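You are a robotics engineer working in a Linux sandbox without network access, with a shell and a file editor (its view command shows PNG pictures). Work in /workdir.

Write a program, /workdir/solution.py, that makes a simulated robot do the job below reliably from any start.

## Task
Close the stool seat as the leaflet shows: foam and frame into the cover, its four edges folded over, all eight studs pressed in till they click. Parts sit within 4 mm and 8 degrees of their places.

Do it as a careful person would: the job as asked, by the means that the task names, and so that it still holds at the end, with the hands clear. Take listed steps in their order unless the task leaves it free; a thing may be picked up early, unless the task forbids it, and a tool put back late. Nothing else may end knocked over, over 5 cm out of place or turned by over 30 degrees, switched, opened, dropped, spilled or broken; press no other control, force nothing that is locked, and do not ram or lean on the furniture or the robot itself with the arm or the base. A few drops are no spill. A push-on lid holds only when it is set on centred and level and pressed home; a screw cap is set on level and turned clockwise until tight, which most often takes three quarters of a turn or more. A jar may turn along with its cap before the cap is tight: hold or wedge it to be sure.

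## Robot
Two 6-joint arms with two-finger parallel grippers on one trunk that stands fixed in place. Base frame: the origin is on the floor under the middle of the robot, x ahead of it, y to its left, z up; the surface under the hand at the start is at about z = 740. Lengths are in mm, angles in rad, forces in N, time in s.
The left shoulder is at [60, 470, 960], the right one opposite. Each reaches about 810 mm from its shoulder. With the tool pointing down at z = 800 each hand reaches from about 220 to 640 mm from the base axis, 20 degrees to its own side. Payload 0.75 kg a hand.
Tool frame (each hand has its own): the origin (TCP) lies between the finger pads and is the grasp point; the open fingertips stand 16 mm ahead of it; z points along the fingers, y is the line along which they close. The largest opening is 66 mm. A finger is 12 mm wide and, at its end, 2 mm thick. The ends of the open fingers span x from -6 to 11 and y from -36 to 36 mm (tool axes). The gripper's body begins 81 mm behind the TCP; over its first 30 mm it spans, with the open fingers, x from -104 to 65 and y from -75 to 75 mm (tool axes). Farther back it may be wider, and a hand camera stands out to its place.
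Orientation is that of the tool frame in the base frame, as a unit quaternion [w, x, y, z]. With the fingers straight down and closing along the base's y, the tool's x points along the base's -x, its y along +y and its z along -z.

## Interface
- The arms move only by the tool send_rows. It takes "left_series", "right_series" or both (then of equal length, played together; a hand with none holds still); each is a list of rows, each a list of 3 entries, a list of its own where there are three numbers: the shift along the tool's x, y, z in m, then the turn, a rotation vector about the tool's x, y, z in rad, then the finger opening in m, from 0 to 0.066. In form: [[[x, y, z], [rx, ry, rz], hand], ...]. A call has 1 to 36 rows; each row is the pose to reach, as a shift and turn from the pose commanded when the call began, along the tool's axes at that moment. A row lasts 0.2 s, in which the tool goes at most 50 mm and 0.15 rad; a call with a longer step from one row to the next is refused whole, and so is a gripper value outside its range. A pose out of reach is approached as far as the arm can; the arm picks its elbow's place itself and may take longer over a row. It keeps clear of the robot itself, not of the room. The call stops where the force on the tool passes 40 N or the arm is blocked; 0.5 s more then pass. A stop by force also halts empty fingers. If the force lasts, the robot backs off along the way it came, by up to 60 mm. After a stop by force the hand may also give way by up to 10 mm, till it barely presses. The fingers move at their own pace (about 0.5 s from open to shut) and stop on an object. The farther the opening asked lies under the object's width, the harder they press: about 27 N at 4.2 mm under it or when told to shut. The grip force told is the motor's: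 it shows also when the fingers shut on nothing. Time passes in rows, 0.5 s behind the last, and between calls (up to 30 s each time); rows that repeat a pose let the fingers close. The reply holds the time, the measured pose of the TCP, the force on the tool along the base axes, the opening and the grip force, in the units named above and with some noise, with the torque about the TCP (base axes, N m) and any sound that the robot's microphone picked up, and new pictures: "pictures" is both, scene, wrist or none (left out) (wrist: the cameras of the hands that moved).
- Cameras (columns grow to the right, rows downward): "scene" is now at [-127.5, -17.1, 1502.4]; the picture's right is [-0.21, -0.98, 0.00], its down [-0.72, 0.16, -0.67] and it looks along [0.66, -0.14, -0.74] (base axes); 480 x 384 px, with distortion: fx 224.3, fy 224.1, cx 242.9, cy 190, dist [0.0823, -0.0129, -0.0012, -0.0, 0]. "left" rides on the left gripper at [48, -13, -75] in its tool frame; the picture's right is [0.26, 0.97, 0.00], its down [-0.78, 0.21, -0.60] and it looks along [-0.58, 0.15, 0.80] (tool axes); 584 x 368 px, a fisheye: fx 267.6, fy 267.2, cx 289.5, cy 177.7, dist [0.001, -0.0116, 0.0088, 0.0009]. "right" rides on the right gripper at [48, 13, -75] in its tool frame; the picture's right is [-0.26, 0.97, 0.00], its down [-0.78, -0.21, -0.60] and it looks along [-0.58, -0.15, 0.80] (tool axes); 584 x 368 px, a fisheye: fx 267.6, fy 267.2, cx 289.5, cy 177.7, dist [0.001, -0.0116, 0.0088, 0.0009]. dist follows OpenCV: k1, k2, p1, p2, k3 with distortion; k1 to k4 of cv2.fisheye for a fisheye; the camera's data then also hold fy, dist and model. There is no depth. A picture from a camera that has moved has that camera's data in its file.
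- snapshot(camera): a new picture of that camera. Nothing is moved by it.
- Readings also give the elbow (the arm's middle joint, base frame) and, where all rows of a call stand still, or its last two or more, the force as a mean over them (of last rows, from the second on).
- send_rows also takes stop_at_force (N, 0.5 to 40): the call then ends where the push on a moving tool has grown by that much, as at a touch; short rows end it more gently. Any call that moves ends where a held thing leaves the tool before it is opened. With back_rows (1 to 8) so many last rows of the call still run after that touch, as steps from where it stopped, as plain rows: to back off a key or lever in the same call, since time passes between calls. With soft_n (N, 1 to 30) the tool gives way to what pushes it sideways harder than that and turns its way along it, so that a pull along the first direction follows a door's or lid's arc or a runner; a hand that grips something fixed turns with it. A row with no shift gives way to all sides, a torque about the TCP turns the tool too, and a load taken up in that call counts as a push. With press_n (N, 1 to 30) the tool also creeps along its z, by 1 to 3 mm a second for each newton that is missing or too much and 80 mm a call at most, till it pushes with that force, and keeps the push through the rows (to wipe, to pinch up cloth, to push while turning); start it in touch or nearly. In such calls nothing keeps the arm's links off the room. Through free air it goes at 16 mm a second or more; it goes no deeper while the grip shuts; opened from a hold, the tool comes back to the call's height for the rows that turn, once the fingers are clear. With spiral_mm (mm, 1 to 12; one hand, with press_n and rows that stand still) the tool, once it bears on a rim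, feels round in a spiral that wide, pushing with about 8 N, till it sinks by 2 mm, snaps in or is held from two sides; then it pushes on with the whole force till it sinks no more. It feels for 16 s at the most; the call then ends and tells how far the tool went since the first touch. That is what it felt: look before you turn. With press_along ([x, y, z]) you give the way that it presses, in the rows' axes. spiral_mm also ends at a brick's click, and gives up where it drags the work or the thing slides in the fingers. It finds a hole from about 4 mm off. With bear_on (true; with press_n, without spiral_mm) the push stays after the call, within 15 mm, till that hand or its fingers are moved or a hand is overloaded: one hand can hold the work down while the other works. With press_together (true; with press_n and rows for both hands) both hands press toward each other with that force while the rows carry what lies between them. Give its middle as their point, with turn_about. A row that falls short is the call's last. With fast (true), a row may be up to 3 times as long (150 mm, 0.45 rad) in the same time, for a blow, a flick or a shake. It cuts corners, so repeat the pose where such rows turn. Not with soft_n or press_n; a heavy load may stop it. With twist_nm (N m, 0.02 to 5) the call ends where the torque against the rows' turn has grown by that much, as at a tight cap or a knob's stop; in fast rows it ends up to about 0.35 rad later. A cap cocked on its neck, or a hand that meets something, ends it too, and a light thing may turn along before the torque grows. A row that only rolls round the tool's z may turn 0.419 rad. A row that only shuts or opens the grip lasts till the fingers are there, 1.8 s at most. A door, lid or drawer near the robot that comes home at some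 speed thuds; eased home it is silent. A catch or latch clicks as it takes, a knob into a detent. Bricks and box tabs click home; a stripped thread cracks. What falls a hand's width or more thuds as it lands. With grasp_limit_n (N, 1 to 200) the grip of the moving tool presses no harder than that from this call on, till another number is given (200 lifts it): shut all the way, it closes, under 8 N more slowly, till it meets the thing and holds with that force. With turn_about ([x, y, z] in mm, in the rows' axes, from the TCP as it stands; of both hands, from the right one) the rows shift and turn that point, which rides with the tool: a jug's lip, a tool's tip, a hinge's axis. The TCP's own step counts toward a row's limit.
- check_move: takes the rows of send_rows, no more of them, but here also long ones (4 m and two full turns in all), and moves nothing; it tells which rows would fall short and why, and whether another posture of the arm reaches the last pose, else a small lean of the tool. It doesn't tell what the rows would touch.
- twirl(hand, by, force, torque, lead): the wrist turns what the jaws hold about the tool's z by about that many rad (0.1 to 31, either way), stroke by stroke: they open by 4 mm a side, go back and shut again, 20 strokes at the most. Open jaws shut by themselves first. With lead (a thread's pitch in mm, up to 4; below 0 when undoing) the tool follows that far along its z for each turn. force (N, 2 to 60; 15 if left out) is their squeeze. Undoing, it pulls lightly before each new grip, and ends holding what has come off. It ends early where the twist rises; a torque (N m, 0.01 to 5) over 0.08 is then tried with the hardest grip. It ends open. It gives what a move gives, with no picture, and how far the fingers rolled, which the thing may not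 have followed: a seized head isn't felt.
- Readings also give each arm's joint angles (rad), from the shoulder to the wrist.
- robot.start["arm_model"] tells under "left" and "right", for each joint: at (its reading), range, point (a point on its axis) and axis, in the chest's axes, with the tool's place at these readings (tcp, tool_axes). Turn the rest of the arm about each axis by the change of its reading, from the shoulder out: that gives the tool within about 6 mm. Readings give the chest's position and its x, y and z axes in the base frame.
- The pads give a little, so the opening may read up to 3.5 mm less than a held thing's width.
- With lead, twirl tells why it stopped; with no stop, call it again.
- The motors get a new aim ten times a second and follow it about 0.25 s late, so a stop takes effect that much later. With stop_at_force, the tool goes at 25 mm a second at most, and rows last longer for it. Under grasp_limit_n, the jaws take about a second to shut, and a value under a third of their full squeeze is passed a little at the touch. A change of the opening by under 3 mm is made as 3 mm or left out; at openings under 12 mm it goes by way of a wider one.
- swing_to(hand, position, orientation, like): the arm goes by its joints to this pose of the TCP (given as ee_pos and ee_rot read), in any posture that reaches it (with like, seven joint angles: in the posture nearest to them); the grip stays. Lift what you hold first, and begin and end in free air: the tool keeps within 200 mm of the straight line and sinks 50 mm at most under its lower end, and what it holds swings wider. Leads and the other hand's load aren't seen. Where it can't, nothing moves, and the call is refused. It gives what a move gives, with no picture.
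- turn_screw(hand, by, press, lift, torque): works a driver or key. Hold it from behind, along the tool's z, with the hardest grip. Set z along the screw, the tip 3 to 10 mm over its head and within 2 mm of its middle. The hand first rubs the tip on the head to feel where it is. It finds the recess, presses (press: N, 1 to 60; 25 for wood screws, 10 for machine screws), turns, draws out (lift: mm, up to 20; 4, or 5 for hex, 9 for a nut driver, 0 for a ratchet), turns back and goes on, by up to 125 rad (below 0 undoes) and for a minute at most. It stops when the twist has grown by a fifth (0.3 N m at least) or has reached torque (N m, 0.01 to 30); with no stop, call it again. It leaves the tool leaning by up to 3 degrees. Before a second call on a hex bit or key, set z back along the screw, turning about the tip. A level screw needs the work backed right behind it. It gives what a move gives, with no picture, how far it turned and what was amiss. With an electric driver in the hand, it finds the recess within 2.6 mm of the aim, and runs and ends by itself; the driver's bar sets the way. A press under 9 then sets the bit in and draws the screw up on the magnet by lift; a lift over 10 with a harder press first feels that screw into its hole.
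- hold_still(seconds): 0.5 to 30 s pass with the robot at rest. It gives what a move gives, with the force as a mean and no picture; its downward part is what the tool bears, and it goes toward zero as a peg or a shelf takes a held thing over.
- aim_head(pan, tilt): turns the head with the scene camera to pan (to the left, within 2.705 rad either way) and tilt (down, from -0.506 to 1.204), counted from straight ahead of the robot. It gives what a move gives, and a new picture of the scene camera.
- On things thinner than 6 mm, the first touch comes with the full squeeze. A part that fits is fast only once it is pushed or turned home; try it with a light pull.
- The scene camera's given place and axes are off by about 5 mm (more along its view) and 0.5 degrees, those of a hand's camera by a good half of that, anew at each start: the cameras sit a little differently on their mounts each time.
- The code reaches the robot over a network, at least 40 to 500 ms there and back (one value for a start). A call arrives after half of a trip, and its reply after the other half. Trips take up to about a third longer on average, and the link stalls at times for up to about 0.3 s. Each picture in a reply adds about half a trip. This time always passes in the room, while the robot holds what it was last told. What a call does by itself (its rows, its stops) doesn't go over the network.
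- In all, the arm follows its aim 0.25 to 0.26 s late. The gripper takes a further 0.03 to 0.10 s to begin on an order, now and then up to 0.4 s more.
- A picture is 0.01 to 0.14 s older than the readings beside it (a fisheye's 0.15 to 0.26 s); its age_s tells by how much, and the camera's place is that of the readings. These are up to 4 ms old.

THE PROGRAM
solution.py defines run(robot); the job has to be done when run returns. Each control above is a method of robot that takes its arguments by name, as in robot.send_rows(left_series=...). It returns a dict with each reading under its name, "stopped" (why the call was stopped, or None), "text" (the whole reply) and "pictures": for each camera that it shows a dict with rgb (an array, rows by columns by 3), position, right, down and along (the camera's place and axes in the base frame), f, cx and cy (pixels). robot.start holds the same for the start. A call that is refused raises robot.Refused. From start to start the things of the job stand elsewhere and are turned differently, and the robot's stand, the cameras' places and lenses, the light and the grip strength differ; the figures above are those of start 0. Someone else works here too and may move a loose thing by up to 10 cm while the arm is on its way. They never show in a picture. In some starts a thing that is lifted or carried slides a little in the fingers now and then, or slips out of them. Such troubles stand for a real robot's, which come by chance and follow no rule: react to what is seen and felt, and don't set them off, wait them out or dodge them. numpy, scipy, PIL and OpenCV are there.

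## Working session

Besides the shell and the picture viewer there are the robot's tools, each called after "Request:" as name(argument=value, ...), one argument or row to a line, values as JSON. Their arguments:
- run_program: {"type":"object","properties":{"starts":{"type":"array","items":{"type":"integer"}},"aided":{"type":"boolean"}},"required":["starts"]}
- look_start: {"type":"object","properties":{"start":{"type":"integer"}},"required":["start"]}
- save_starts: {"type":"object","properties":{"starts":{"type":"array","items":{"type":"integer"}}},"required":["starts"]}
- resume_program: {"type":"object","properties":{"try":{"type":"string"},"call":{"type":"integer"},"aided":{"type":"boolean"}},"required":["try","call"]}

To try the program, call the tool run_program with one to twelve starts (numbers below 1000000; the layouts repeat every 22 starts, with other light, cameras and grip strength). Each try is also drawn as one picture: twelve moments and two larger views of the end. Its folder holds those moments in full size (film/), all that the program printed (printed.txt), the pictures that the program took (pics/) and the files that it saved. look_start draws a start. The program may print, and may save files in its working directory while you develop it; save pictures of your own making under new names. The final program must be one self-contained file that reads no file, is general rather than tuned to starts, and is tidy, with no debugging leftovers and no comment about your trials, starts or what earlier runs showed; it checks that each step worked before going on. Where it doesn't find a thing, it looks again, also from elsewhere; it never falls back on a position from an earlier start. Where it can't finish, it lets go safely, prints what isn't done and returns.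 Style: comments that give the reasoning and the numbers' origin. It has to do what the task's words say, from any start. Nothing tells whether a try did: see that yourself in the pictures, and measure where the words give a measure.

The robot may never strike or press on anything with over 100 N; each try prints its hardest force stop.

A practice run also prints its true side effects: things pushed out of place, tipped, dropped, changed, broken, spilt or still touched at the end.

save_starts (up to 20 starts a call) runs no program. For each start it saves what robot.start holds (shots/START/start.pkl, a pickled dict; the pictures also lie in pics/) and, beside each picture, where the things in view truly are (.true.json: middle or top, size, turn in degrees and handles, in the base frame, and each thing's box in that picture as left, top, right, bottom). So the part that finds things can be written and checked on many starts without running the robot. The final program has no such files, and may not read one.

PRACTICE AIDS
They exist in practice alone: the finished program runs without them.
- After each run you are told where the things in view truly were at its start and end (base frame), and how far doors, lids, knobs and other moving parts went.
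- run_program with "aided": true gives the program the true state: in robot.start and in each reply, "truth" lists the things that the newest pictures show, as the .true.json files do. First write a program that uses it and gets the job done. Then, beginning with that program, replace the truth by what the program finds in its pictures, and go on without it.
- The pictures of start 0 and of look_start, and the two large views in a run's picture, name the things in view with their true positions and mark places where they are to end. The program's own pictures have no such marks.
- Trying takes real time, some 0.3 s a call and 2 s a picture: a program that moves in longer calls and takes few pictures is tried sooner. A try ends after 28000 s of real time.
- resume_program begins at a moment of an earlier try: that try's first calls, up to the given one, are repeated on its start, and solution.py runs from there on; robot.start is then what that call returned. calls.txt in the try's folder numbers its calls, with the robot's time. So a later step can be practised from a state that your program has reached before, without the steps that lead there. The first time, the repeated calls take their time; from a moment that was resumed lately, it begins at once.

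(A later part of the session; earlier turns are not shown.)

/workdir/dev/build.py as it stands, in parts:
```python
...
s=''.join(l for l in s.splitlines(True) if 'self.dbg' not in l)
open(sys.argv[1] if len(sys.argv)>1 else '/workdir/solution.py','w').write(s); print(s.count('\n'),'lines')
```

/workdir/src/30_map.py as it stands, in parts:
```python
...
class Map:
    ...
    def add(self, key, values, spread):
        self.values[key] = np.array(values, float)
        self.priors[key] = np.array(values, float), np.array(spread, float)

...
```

```bash
cd /workdir && sed -n 128,244p src/10_geometry.py; cat src/20_edges.py src/27_studs.py
```

```text
# The arm, as robot.start["arm_model"] and the readings give it: base yaw,
# shoulder, elbow and a roll-pitch-roll wrist. The left arm's yaw and rolls
# count the other way round.
SIDE = {"right": 1, "left": -1}
UPPER_ARM, UPPER_BEND = np.hypot(300, 59.55), np.arctan2(59.55, 300)
FOREARM, HAND = 300.0, 199.7


def shoulder(hand):
    return np.array([60.0, -470.0 * SIDE[hand], 960.0])


def links(hand, q):
    """Elbow, wrist, TCP, tool axes and the six joint axes."""
    s = SIDE[hand]
    base = rot_z(s * q[0])
    elbow = shoulder(hand) + base @ rot_y(q[1] + UPPER_BEND)[:, 2] * UPPER_ARM
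    forearm = base @ rot_y(q[1] + q[2])
    wrist = elbow + forearm[:, 2] * FOREARM
    rolled = forearm @ rot_z(s * q[3])
    R = rolled @ rot_y(q[4]) @ rot_z(s * q[5])
    axes = np.array([s * UP, base[:, 1], base[:, 1], s * forearm[:, 2],
                     rolled[:, 1], s * R[:, 2]])
    return elbow, wrist, wrist + R[:, 2] * HAND, R, axes


def forward(hand, q):
    p, R = links(hand, q)[2:4]
    return Pose(R, p)


def jacobian(hand, q):
    """Shift of the TCP (mm) and turn (rad) for each joint, 6 x 6."""
    elbow, wrist, p, _, axes = links(hand, q)
    pivots = np.array([shoulder(hand)] * 2 + [elbow] + [wrist] * 3)
    return np.vstack([np.cross(axes, p - pivots).T, axes.T])


def inverse(hand, tool):
    """Joint angles with the elbow up and the wrist bent down, or None."""
    s = SIDE[hand]
    w = tool.p - tool.R[:, 2] * HAND - shoulder(hand)
    d = np.linalg.norm(w)
    if not 100 < d < UPPER_ARM + FOREARM - 0.5:
        return None
    yaw, slope = np.arctan2(w[1], w[0]), np.arccos(w[2] / d)
    upper = slope - np.arccos((UPPER_ARM**2 + d * d - FOREARM**2) / (2 * UPPER_ARM * d))
    fore = slope + np.arccos((FOREARM**2 + d * d - UPPER_ARM**2) / (2 * FOREARM * d))
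    M = (rot_z(yaw) @ rot_y(fore)).T @ tool.R
    return np.array([s * yaw, upper - UPPER_BEND, fore - upper + UPPER_BEND,
                     s * np.arctan2(M[1, 2], M[0, 2]), np.arccos(np.clip(M[2, 2], -1, 1)),
                     s * np.arctan2(M[2, 1], -M[2, 0])])


def read_joints(reply, hand):
    """The joint readings (0.09 degree steps), refined by the finer TCP reading."""
    q = np.delete(np.array(reply[hand + "_joint angles"], float), 2)
    J = jacobian(hand, q)[:3]
    miss = np.array(reply[hand + "_ee_pos"]) - forward(hand, q).p
    return q + J.T @ np.linalg.solve(J @ J.T + 1e4 * np.eye(3), miss)


def sample(image, uv, how=cv2.INTER_LINEAR):
    """The grey image at pixel positions uv (..., 2); 0 outside it."""
    count = uv.size // 2
    rows = np.zeros((count // 256 + 1, 256, 2), np.float32)     # remap takes no long lists
    rows.reshape(-1, 2)[:count] = uv.reshape(-1, 2)
    return cv2.remap(image, rows, None, how).ravel()[:count].reshape(uv.shape[:-1])


class Picture:
    """A picture with its lens and its camera's pose."""

    def __init__(self, name, data):
        self.name = name
        self.rgb = np.asarray(data["rgb"], np.float32)
        # Brightness plus tint (the table's purple, the webbing's green): the grey studs
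        # are dark in this, while their shadows keep the colour of what they fall on.
        red, green, blue = np.moveaxis(cv2.GaussianBlur(self.rgb, (0, 0), 0.7), 2, 0)
        tint = np.minimum(np.abs((red + blue) / 2 - green) / (green + 30), 0.15)
        self.vivid = 0.5 * (self.rgb.max(2) + np.ptp(self.rgb, axis=2)) + 650 * tint
        self.fisheye = data["model"] == "fisheye"
        self.f = np.array([data["f"], data["fy"]])
        self.c = np.array([data["cx"], data["cy"]])
        self.k = np.array(data["dist"], float)
        u, _, v = np.linalg.svd(np.array([data["right"], data["down"], data["along"]]).T)
        self.camera = self.told = Pose(u @ v, data["position"])
        self.q = self.gap = None                            # of the hand that took it
        self.free = np.ones(self.rgb.shape[:2], np.uint8)   # 0 where the robot hides the room

    def pixels(self, X):
        """Pixels of points given in the camera's axes."""
        k = self.k
        if self.fisheye:
            r = np.hypot(X[..., 0], X[..., 1]) + 1e-9
            t = np.minimum(np.arctan2(r, X[..., 2]), 1.5)
            scale = t * np.polyval([k[3], k[2], k[1], k[0], 1], t * t) / r
            return X[..., :2] * scale[..., None] * self.f + self.c
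        xy = X[..., :2] / np.maximum(X[..., 2:], 1.0)
        x, y = xy[..., 0], xy[..., 1]
        r2 = np.minimum(x * x + y * y, 4.0)
        m = 1 + r2 * (k[0] + r2 * (k[1] + r2 * k[4]))
        return np.stack([x * m + 2 * k[2] * x * y + k[3] * (r2 + 2 * x * x),
                         y * m + k[2] * (r2 + 2 * y * y) + 2 * k[3] * x * y], -1) * self.f + self.c

    def project(self, X):
        return self.pixels((~self.camera)(X))

    def scale(self, X):
        """Pixels for a millimetre at these points."""
        return self.f[0] / np.linalg.norm(X - self.camera.p, axis=-1)

    def shows(self, X):
        return sample(self.free, self.project(X), cv2.INTER_NEAREST) > 0


# ---------------------------------------------------------------- fitting outlines to pictures

class Outline:
    """Points on the edges of a thing: place, tangent, the way to the darker side, the
    normal of the face that has to be seen for the edge to count, and a part's number."""

    def __init__(self, points, tangents, darker, normals, part=-1):
        self.points, self.tangents, self.darker, self.normals = self.vectors = [
            np.broadcast_to(np.asarray(a, float), np.shape(points))
            for a in (points, tangents, darker, normals)]
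        self.part = np.broadcast_to(part, len(points))

    def moved(self, pose):
        return Outline(pose(self.points), *(a @ pose.R.T for a in self.vectors[1:]), self.part)

    def only(self, keep):
        return Outline(*(a[keep] for a in self.vectors), self.part[keep])


def joined(outlines, part=None):
    outlines = list(outlines)
    return Outline(*(np.vstack(a) for a in zip(*(o.vectors for o in outlines))),
                   np.concatenate([o.part for o in outlines]) if part is None else part)


def quarter(k):
    return Pose(rot_z(k * np.pi / 2))


def line(a, b, darker, normal=UP, step=6.0, inset=3.0):
    a, b = np.array(a, float), np.array(b, float)
    length = np.linalg.norm(b - a)
    s = np.linspace(inset, length - inset, max(2, int(length / step)))
    return Outline(a + s[:, None] * unit(b - a), unit(b - a), darker, normal)


def rectangle(half, z, darker, inset, normal=UP):
    """darker is +1 for outside and -1 for inside; the normal is that of the side at +x."""
    return joined(line([half[k % 2], -half[1 - k % 2], z], [half[k % 2], half[1 - k % 2], z],
                       [darker, 0, 0], normal, inset=inset).moved(quarter(k)) for k in range(4))


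def hole(centre, radius, count, normal=UP):
    out = np.array([heading(a) for a in np.arange(count) * 2 * np.pi / count])
    return Outline(out * radius + centre, np.cross(UP, out), -out, normal)


def find_edges(pic, grey, outline, reach, free):
    """Looks across each point of an outline (camera axes) for the step to darker.

    Gives which points are in view, which have a step, its pixel and the way across."""
    X = outline.points
    uv = pic.pixels(X)
    along = unit(pic.pixels(X + 0.5 * outline.tangents) - uv)
    across = np.stack([-along[:, 1], along[:, 0]], 1)
    across *= np.sign(((pic.pixels(X + 0.5 * outline.darker) - uv) * across).sum(1))[:, None]
    s = np.arange(-reach - 2, reach + 2.01, 0.5)
    grid = uv[:, None] + s[:, None] * across[:, None]
    profile = sum(sample(grey, grid + k * along[:, None]) for k in (-1, 0, 1)) / 3
    open_view = sample(free, grid, cv2.INTER_NEAREST) > 0
    fall = -2 * gaussian_filter1d(profile, 1.6, axis=1, order=1) * open_view
    fall[:, :3] = fall[:, -3:] = 0
    n = np.arange(len(X))
    i = (fall * np.exp(-0.5 * (s / reach) ** 2)).argmax(1)
    for _ in range(3):                      # from the weighted peak to the true one
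        i = np.clip(i, 1, len(s) - 2)
        i = i + (fall[n, i + 1] > fall[n, i]) - 1 * (fall[n, i - 1] > fall[n, i])
    i = np.clip(i, 1, len(s) - 2)
    a, b, c = fall[n, i - 1], fall[n, i], fall[n, i + 1]
    offset = s[i] + 0.25 * (a - c) / np.minimum(a - 2 * b + c, -1e-6)
    seen = open_view[:, len(s) // 2] & ((unit(X) * outline.normals).sum(1) < -0.12)
    # The grain gives slopes of 1 to 2 grey levels a pixel; real edges give over 10.
    found = seen & (b > 5) & (a > 0) & (c > 0) & (np.abs(offset) <= reach)
    return seen, found, uv + across * offset[:, None], across


class Fit:
    """Fits the pose of an outline to a picture's edges, within shrinking reaches (px).

    It may be off the expected pose by so many mm along and degrees about its own axes.
    A warp (points, part, *values) may also change its shape, by values of the sizes in `play`.
    One more number takes up the glare, by which bright faces look up to 0.5 px too large.
    The good points are those that end `near` (px) an edge."""

    def __init__(self, pic, grey, outline, expected, reaches, mm, degrees,
                 free=None, start=None, warp=None, play=(), near=0.8):
        free = pic.free if free is None else free
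        origin = ~pic.camera * expected
        spread = np.r_[np.broadcast_to(mm, 3), np.broadcast_to(degrees, 3) * DEG, 0.3, play]

        def pose(x):
            return origin * Pose(rot(x[3:6]), x[:3])

        def points(x):
            return pose(x)(warp(outline.points, outline.part, *x[7:]) if warp else outline.points)

        def misses(x):
            return (((pic.pixels(points(x)) - uv) * across).sum(1) + x[6])[found]

        x = np.zeros(len(spread)) if start is None else start
        for reach in reaches:
            now = Outline(points(x), *outline.moved(pose(x)).vectors[1:])
            seen, found, uv, across = find_edges(pic, grey, now, reach, free)
            scatter = max(0.25, reach / 6)
            for _ in range(3):
                r = misses(x)
                J = np.array([misses(x + 1e-3 * e) - r for e in np.diag(spread)]).T / 1e-3
                w = 1 / (scatter**2 + r * r)                # Cauchy weights
                x = x - spread * np.linalg.solve(J.T * w @ J + np.eye(len(x)), J.T @ (w * r) + x / spread)
        self.x, self.surprise = x, ((x / spread) ** 2).sum()
        self.relative, self.pose = pose(x), pic.camera * pose(x)
        self.points, self.part, self.uv, self.across = points(x), outline.part, uv, across
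        self.seen, self.good = seen, found.copy()
        self.good[found] = np.abs(misses(x)) < near
        self.count = int(self.good.sum())
        self.share = self.count / max(seen.sum(), 1)


def search(pic, grey, outline, around, span, turns, cell, best):
    """The likeliest poses of an outline within span (x, y) of a pose, in that pose's plane.

    The picture is laid out as top views, one for each height in the outline, and
    the fall in brightness across the outline is summed for every place and turn."""
    pad = int(np.abs(outline.points[:, :2]).max() * 1.42 / cell) + 2
    nx, ny = (2 * int(s / cell) + 1 for s in span)
    xs, ys = (cell * (np.arange(n + 2 * pad) - pad - n // 2) for n in (nx, ny))
    grey = cv2.GaussianBlur(grey, (0, 0), 1.5 if pic.fisheye else 0.5)
    levels = np.round(outline.points[:, 2] / 5) * 5
    falls = {}
    for z in np.unique(levels):
        uv = pic.project(around(grid(xs, ys, [z]))).reshape(len(xs), len(ys), 2)
        free = cv2.erode(sample(pic.free, uv, cv2.INTER_NEAREST), np.ones((3, 3), np.uint8))
        fall = -np.array(np.gradient(sample(grey, uv)))
        fall *= free / (np.hypot(*fall) + 12)       # all clear edges count alike
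        falls[z] = [cv2.GaussianBlur(f, (0, 0), 0.9) for f in fall]
    scores = np.zeros((len(turns), nx, ny), np.float32)
    for score, turn in zip(scores, turns):
        turned = outline.moved(Pose(rot_z(turn)))
        cells = np.round(turned.points[:, :2] / cell).astype(int) + pad
        ways = unit(turned.darker[:, :2]).astype(np.float32)
        for (i, j), way, z in zip(cells[::2], ways[::2], levels[::2]):
            for k in (0, 1):
                score += way[k] * falls[z][k][i:i + nx, j:j + ny]
    poses = []
    for _ in range(best):
        k, i, j = np.unravel_index(scores.argmax(), scores.shape)
        poses.append(around * level(xs[i + pad], ys[j + pad], turns[k], 0))
        scores[np.abs(wrap(turns - turns[k], np.pi)) < 7 * DEG,
               max(i - 3, 0):i + 4, max(j - 3, 0):j + 4] = -1e9
    return poses


# ---------------------------------------------------------------- seeing studs
# A stud's origin is the middle of its head, and its pin points along its -z. Its
# profiles (radius, height) are measured in pictures of one held in the fingers.

def turned_shape(profile):
    return np.array([r * heading(a) + z * UP for r, z in profile for a in np.arange(36) * 10 * DEG])


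STUD_HEAD = turned_shape([(8.5, 7), (10, 4.4), (10, -5.2)])
STUD_PIN = turned_shape([(3.1, -5.2), (2.9, -18.7), (1.6, -21)])
STUD_BALLS = np.array([(0, 0, 0.5, 10.5), (0, 0, -12, 3.5), (0, 0, -18, 3.5)])
PIN_TIP = np.array([0.0, 0.0, -21.0])
SUNK = SEAT_TOP + 6.0           # the origin's height in the cover, with the head on the eyelet
# How a stud can rest (tilt, its origin's height): on its pin, on pin and rim, on its side, on its head.
RESTS = ((0, 21.0), (62, 11.3), (90, 10.0), (180, 7.0))
LEANING = ((0, 17.0), (42, 12.0))       # with its pin in an eyelet, but not in the frame
ON_BLOCK = ((0, 5.2),)                  # with its head on a block, and its pin in a hole or over the edge
BLUR = 0.6                              # how far grain and shade shift the edge of a stud on the table
RING = np.array([heading(a)[:2] for a in np.arange(12) * 30 * DEG])


def silhouette(pic, stud):
    """The outline of a stud, in its own axes, as the picture's camera sees it."""
    shapes = STUD_HEAD, STUD_PIN
    pixels = [pic.project(stud(shape)).astype(np.float32) for shape in shapes]
    rings = [cv2.convexHull(uv, returnPoints=False)[:, 0] for uv in pixels]
    parts = []
    for k, (shape, uv, ring) in enumerate(zip(shapes, pixels, rings)):
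        closed = np.r_[ring, ring[0]]
        along = np.r_[0, np.cumsum(np.linalg.norm(np.diff(uv[closed], axis=0), axis=1))]
        s = np.linspace(0, along[-1], (40, 24)[k], endpoint=False)
        points, ahead, behind = (np.array([np.interp(s + d, along, c, period=along[-1])
                                           for c in shape[closed].T]).T for d in (0, 0.7, -0.7))
        part = Outline(points, unit(ahead - behind), unit(shape.mean(0) - points),
                       unit((~stud)(pic.camera.p)), k)
        other = pixels[1 - k][rings[1 - k]]         # where head and pin overlap there is no edge
        parts.append(part.only(np.array([cv2.pointPolygonTest(other, (float(u), float(v)), True) < -1.5
                                         for u, v in pic.project(stud(points))])))
    return joined(parts)


def fit_stud(pic, stud, mm, degrees, reach=4.0, pin=True, near=0.0):
    """Fits a stud whose outline is within reach (mm) of the expected one.

    A stud in full view scores about 45; shadows and corners stay under 20."""
    px = pic.scale(stud.p)
    around = np.median(sample(pic.vivid, pic.project(stud.p) + 15 * px * RING))
    grey = pic.vivid * np.clip(150 / (around + 1), 1, 4)        # dim places count alike
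    fit = None
    for reaches in (np.maximum(np.array([1, 0.7, 0.4, 0]) * reach * px, 2), (2, 2)):
        outline = silhouette(pic, fit.pose if fit else stud)    # it changes with the pose
        fit = Fit(pic, grey, outline.only(pin | (outline.part == 0)), stud, reaches, mm, degrees,
                  start=fit.x if fit else None, near=max(0.8, near * px))
    fit.score = fit.count - 0.5 * (fit.seen.sum() - fit.count) - fit.surprise
    return fit


def dark_spots(pic, points):
    """Those points at which the picture has a dark disc of a head's size, best first.

    Each comes with the share of its rim that steps up to a brighter surround."""
    uv, rim = pic.project(points)[:, None], 10 * pic.scale(points)[:, None, None] * RING
    light = np.log(cv2.GaussianBlur(pic.vivid, (0, 0), 0.7) + 3)
    inside = sample(light, uv + 0.75 * rim)
    step = sample(light, uv + 1.35 * rim) - np.maximum(inside, np.sort(inside, 1)[:, -3:-2])
    shares = (np.tanh(step / 0.3) * sample(pic.free, uv + 1.35 * rim, cv2.INTER_NEAREST)).mean(1)
    points, shares = points[shares > 0.4], shares[shares > 0.4]
    while len(shares):
        best = shares.argmax()
        yield points[best], shares[best]
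        others = np.linalg.norm(points - points[best], axis=1) > 13
        points, shares = points[others], shares[others]


def along_ray(pic, stud, spot):
    """The stud, moved at its height to where the camera sees the spot."""
    ray = spot - pic.camera.p
    return Pose(stud.R, pic.camera.p + ray * (stud.p[2] - pic.camera.p[2]) / ray[2])


def make_out_stud(pic, spot, floor, rests):
    """The best fit of a stud to a dark spot, among the ways in which it can rest."""
    def pin_shade(stud):
        uv, px = pic.project(stud(np.outer([0, -13, -16, -19], UP))), pic.scale(stud.p)
        aside = 6 * px * unit(uv[-1] - uv[0])[::-1] * [-1, 1]
        left, middle, right = (sample(pic.vivid, uv + k * aside) for k in (-1, 0, 1))
        return (np.minimum(left, right) - middle)[np.linalg.norm(uv - uv[0], axis=1) > 11.5 * px].sum()

    fits = []
    for tilt, height in rests:
        # Where no pin shows, the first turn wins: the pin points away behind the head.
        turns = bearing(pic.camera.p - spot) + np.arange(24 if 0 < tilt < 180 else 1) * 15 * DEG
        stud = max((along_ray(pic, Pose(rot_z(turn) @ rot_y(tilt * DEG), (floor + height) * UP), spot)
                    for turn in turns), key=pin_shade)
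        fits.append(fit_stud(pic, stud, 4, [12 if len(turns) > 1 else 3, 3, 0.01], pin=height > 6, near=BLUR))
        fits[-1].score -= 5 * (tilt == 62)      # it barely balances so
    return max(fits, key=lambda fit: fit.score)
```

```bash
cd /workdir && cat src/30_map.py src/40_room.py; python3 - <<'E'
import ast,re,collections
s=open('/workdir/solution.py').read(); t=ast.parse(s)
names=collections.Counter(re.findall(r'[A-Za-z_]\w*',re.sub(r'""".*?"""','',re.sub(r'#.*','',s),flags=re.S)))
defs=set()
for n in ast.walk(t):
    if isinstance(n,(ast.FunctionDef,ast.ClassDef)): defs.add(n.name)
    if isinstance(n,ast.Name) and isinstance(n.ctx,ast.Store): defs.add(n.id)
    if isinstance(n,ast.Attribute) and isinstance(n.ctx,ast.Store): defs.add(n.attr)
    if isinstance(n,ast.arg): defs.add(n.arg)
print('used once:',[d for d in defs if names[d]<2])
for f in ast.walk(t):
    if isinstance(f,ast.FunctionDef):
        st={n.id for n in ast.walk(f) if isinstance(n,ast.Name) and isinstance(n.ctx,ast.Store)}|{a.arg for a in f.args.args}
        ld={n.id for n in ast.walk(f) if isinstance(n,ast.Name) and isinstance(n.ctx,ast.Load)}
        if st-ld-{'_','self'}: print(f.name,st-ld-{'_','self'})
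E
```

```text
# ---------------------------------------------------------------- self-calibration

# The readings are off by a steady angle in each joint (most in the wrist), by a
# little sag under the hand's weight, and by the camera's seat on the hand. These
# are the sizes to expect: 6 offsets, 4 sags (rad per m of lever), 3 + 3 for the seat.
ARM_SPREAD = np.r_[np.array([2, 1, 1, 3, 2, 3]) * DEG, np.array([0.5, 0.5, 4, 2]) * DEG,
                   [4.0] * 3, [0.4 * DEG] * 3]
SCENE_SPREAD = np.r_[[6.0] * 3, [0.5 * DEG] * 3]
THING_SPREAD = np.array([40.0, 40.0, 0.3])
SLACK = np.r_[[0.4] * 3, [0.1 * DEG] * 3]       # what this model leaves unexplained


def joint_error(hand, q, values):
    error = values[:6].copy()
    error[1:5] -= values[6:10] * jacobian(hand, q)[2, 1:5] / 1000
    return error


class Sighting:
    """Where a camera saw a thing on the table, or its own fingers (key None), and how surely."""

    def __init__(self, pic, fit, key):
        self.name, self.told, self.q = pic.name, pic.told, pic.q
        self.keys = (pic.name,) if key is None else (pic.name, key)
        self.relative, self.at, self.trust = fit.relative, None, 1.0
        X, across = fit.points[fit.good], fit.across[fit.good]
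        uv = pic.pixels(X)
        slope = np.array([((pic.pixels(X + 0.01 * e) - uv) * across).sum(1) / 0.01
                          for e in np.eye(3)]).T
        J = np.c_[slope, np.cross(X, slope), np.ones(len(X))]
        miss = ((uv - fit.uv[fit.good]) * across).sum(1)
        # Neighbouring edge points err together, so each counts as 0.5 px only.
        doubt = np.linalg.inv(J.T @ J / 0.25 + np.diag(np.r_[[50.0] * 3, [0.3] * 3, 0.3] ** -2))
        self.best = -(doubt @ J.T @ miss / 0.25)[:6]
        self.weight = np.linalg.inv(np.linalg.cholesky(doubt[:6, :6] + np.diag(SLACK**2)))

    def misses(self, chart, values):
        if len(self.keys) == 1:
            expected = ~chart.seat(self.name, values)
        else:
            expected = ~chart.camera(self.name, self.told, self.q, values[:-3]) * level(*values[-3:])
        miss = expected * ~self.relative
        return self.weight @ (np.r_[miss.p, rot_vector(miss.R)] - self.best)


class Map:
    """Estimates the arms' errors, the cameras' seats and the things' poses together.

    Each sighting ties a camera to a thing; all are solved by least squares."""

    def __init__(self, start):
        self.values, self.priors, self.seats, self.sightings = {}, {}, {}, []
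        self.add("scene", np.zeros(6), SCENE_SPREAD)
        for hand in SIDE:
            self.add(hand, np.zeros(16), ARM_SPREAD)
            camera = Picture(hand, start["pictures"][hand]).told
            self.seats[hand] = ~forward(hand, read_joints(start, hand)) * camera

    def add(self, key, values, spread):
        self.values[key] = np.array(values, float)
        self.priors[key] = np.array(values, float), np.array(spread, float)

    def true_joints(self, hand, q):
        return q + joint_error(hand, q, self.values[hand])

    def read_joints(self, hand, q):
        return q - joint_error(hand, q - self.values[hand][:6], self.values[hand])

    def seat(self, hand, values=None):
        """The camera's pose in tool axes."""
        values = self.values[hand] if values is None else values
        return Pose(rot(values[13:16]) @ self.seats[hand].R, self.seats[hand].p + values[10:13])

    def camera(self, name, told, q, values):
        if name == "scene":
            return Pose(rot(values[3:]) @ told.R, told.p + values[:3])
        return forward(name, q + joint_error(name, q, values)) * self.seat(name, values)

    def correct(self, pic):
        pic.camera = self.camera(pic.name, pic.told, pic.q, self.values[pic.name])
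        return pic

    def note(self, pic, fit, key=None):
        if key is not None and key not in self.values:
            self.add(key, [*fit.pose.p[:2], fit.pose.yaw], THING_SPREAD)
        self.sightings.append(Sighting(pic, fit, key))
        self.solve()
        self.correct(pic)

    def forget_since(self, count):
        del self.sightings[count:]
        self.solve()

    def solve(self):
        """Gauss-Newton steps. A sighting's slopes are taken anew only when its values have moved."""
        keys = list(self.values)
        ends = np.cumsum([len(self.values[k]) for k in keys])
        where = {k: np.arange(e - len(self.values[k]), e) for k, e in zip(keys, ends)}
        prior, spread = (np.concatenate([self.priors[k][i] for k in keys]) for i in (0, 1))
        x = np.concatenate([self.values[k] for k in keys])
        for _ in range(6):
            H, g = np.diag(spread ** -2.0), (x - prior) / spread**2
            for s in self.sightings:
                i = np.concatenate([where[k] for k in s.keys])
                if s.at is None or np.abs((x[i] - s.at) / spread[i]).max() > 0.15:
                    s.at, s.r = x[i], s.misses(self, x[i])
                    steps = spread[i] * 1e-4
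                    s.J = np.array([s.misses(self, x[i] + e) - s.r
                                    for e in np.diag(steps)]).T / steps
                    r = s.r
                else:                                   # a sighting far off counts less
                    r = s.r + s.J @ (x[i] - s.at)
                    s.trust = 1 / (1 + r @ r / 40)
                H[np.ix_(i, i)] += s.trust * s.J.T @ s.J
                g[i] += s.trust * s.J.T @ r
            x = x - np.linalg.solve(H, g)
        for k in keys:
            self.values[k] = x[where[k]]


# ---------------------------------------------------------------- keeping clear

# The joints' ranges, from robot.start["arm_model"].
JOINT_LOW = np.array([-3.05, -1.815, 0.035, -3.05, 0.0, -3.05])
JOINT_HIGH = np.array([3.05, 1.222, 3.107, 3.05, 2.2, 3.05])
# Kept in hand at the joints' ends: the readings' error, a straight elbow, a straight wrist.
JOINT_SPARE_LOW = np.array([0.1, 0.1, 0.42, 0.1, 0.2, 0.1])
JOINT_SPARE_HIGH = np.array([0.1, 0.008, 0.2, 0.1, 0.08, 0.1])
JOINT_REACH = np.array([600, 600, 450, 200, 200, 100])      # mm that the hand moves for a rad


def within_range(q):
    return (q is not None and (q > JOINT_LOW + JOINT_SPARE_LOW).all()
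            and (q < JOINT_HIGH - JOINT_SPARE_HIGH).all())


def awkward(q):
    """Near a straight elbow or wrist, small moves of the hand need large ones of the joints.

    The shoulder's last 0.04 rad, which give 17 mm more reach, leave no room for corrections."""
    return (4 * max(1.1 - q[2], 0) ** 2 + 8 * max(0.8 - q[4], 0) ** 2 + 0.1 * (q[3] ** 2 + q[5] ** 2)
            + 150 * max(q[1] - JOINT_HIGH[1] + 0.04, 0))


def hand_balls(hand, gap):
    """The gripper as balls (x, y, z, radius) in tool axes; the first 20 are the fingers.

    They fill the fingers' hulls, and the sizes that are given for the body and the camera."""
    finger = np.array([(0, 1.2, 14.5, 1.6), (6.2, 1.2, 14.5, 1.6), (-2, 3.5, 7, 3), (7, 3.5, 7, 3),
                       (-5, 6.5, -4, 5), (7.5, 6.5, -4, 5), (-8, 10.5, -20, 7.5), (8, 10.5, -20, 7.5),
                       (-12, 16, -40, 12), (10, 16, -40, 12)]) + [0, gap / 2, 0, 0]
    roots = np.array([(x, gap / 2 + 22, -62, 18) for x in (-8, 8)])
    rail = [(x, y, -94, 18) for x in (-14, 14) for y in (-60, -30, 0, 30, 60)]
    body = [(51, 13 * SIDE[hand], -85, 19), (-80, 0, -112, 31), (-45, 0, -112, 31),
            (0, 0, -130, 37), (0, 0, -165, 37), (0, 0, -HAND, 42)]
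    mirror = [1, -1, 1, 1]
    return np.vstack([finger, finger * mirror, roots, roots * mirror, rail, body])


def moved_balls(balls, pose):
    return np.c_[pose(balls[:, :3]), balls[:, 3]]


def arm_balls(hand, q, tool_balls):
    elbow, wrist, p, R, _ = links(hand, q)
    forearm = wrist + np.outer(np.linspace(0.17, 1, 6), elbow - wrist)
    return np.vstack([moved_balls(tool_balls, Pose(R, p)), np.c_[forearm, np.full(6, 45)]])


def slab_balls(size):
    """Balls that fill a part of a half length, half width and height."""
    x, y, r = size[0], size[1], size[2] / 2
    return grid(np.linspace(r - x, x - r, 9), np.linspace(r - y, y - r, 8), [r], [r])


def box(pose, low, high):
    """A box (middle, half sizes, axes) between two corners in the axes of a pose."""
    low, high = np.array(low, float), np.array(high, float)
    return pose((low + high) / 2), (high - low) / 2, pose.R


class Obstacles:
    """Boxes and balls that block a move or a view."""

    def __init__(self, boxes, balls):
        self.middles, self.halves, self.axes = (np.array(part) for part in zip(*boxes))
        self.balls = np.vstack([np.zeros((1, 4))] + balls)

    def local(self, points):
        return (points[None] - self.middles[:, None]) @ self.axes

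    def gaps(self, balls):
        """From each of these balls to the nearest obstacle; negative where they overlap."""
        beyond = np.abs(self.local(balls[:, :3])) - self.halves[:, None]
        to_boxes = np.linalg.norm(np.maximum(beyond, 0), axis=2) + np.minimum(beyond.max(2), 0)
        to_balls = cdist(balls[:, :3], self.balls[:, :3]) - self.balls[:, 3]
        return np.minimum(to_boxes.min(0), to_balls.min(1)) - balls[:, 3]

    def hide(self, eye, points):
        """Which of the points an eye cannot see."""
        start = self.local(eye[None])
        way = self.local(points) - start + 1e-9
        low, high = ((s * self.halves[:, None] - start) / way for s in (-1, 1))
        enter, leave = np.minimum(low, high).max(2), np.maximum(low, high).min(2)
        hidden = (np.maximum(enter, 0) < np.minimum(leave, 1)).any(0)
        ways, to_balls = points - eye, self.balls[:, :3] - eye
        along = np.clip(ways @ to_balls.T / (ways**2).sum(1)[:, None], 0, 1)
        apart = np.linalg.norm(along[..., None] * ways[:, None] - to_balls, axis=2)
        return hidden | (apart < self.balls[:, 3]).any(1)


FLOOR = level(0, 0, 0)
TABLE_TOP = box(FLOOR, (-500, -1500, -300), (1500, 1500, 0))
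# The robot's own base plate, the post of its head and the feet of its arms, as its cameras show them.
PLATE = 183.0
TRUNK = [box(FLOOR, (-400, -640, 0), (PLATE, 640, 97)), box(FLOOR, (-260, -70, 0), (-60, 70, 560))]
TRUNK += [box(level(60, -470 * s, 0), (-110, -85, 0), (75, 85, 270)) for s in (1, -1)]


used once: ['__mul__', '__invert__', '__add__', '__call__']
search {'score'}
squashed {'part'}
```

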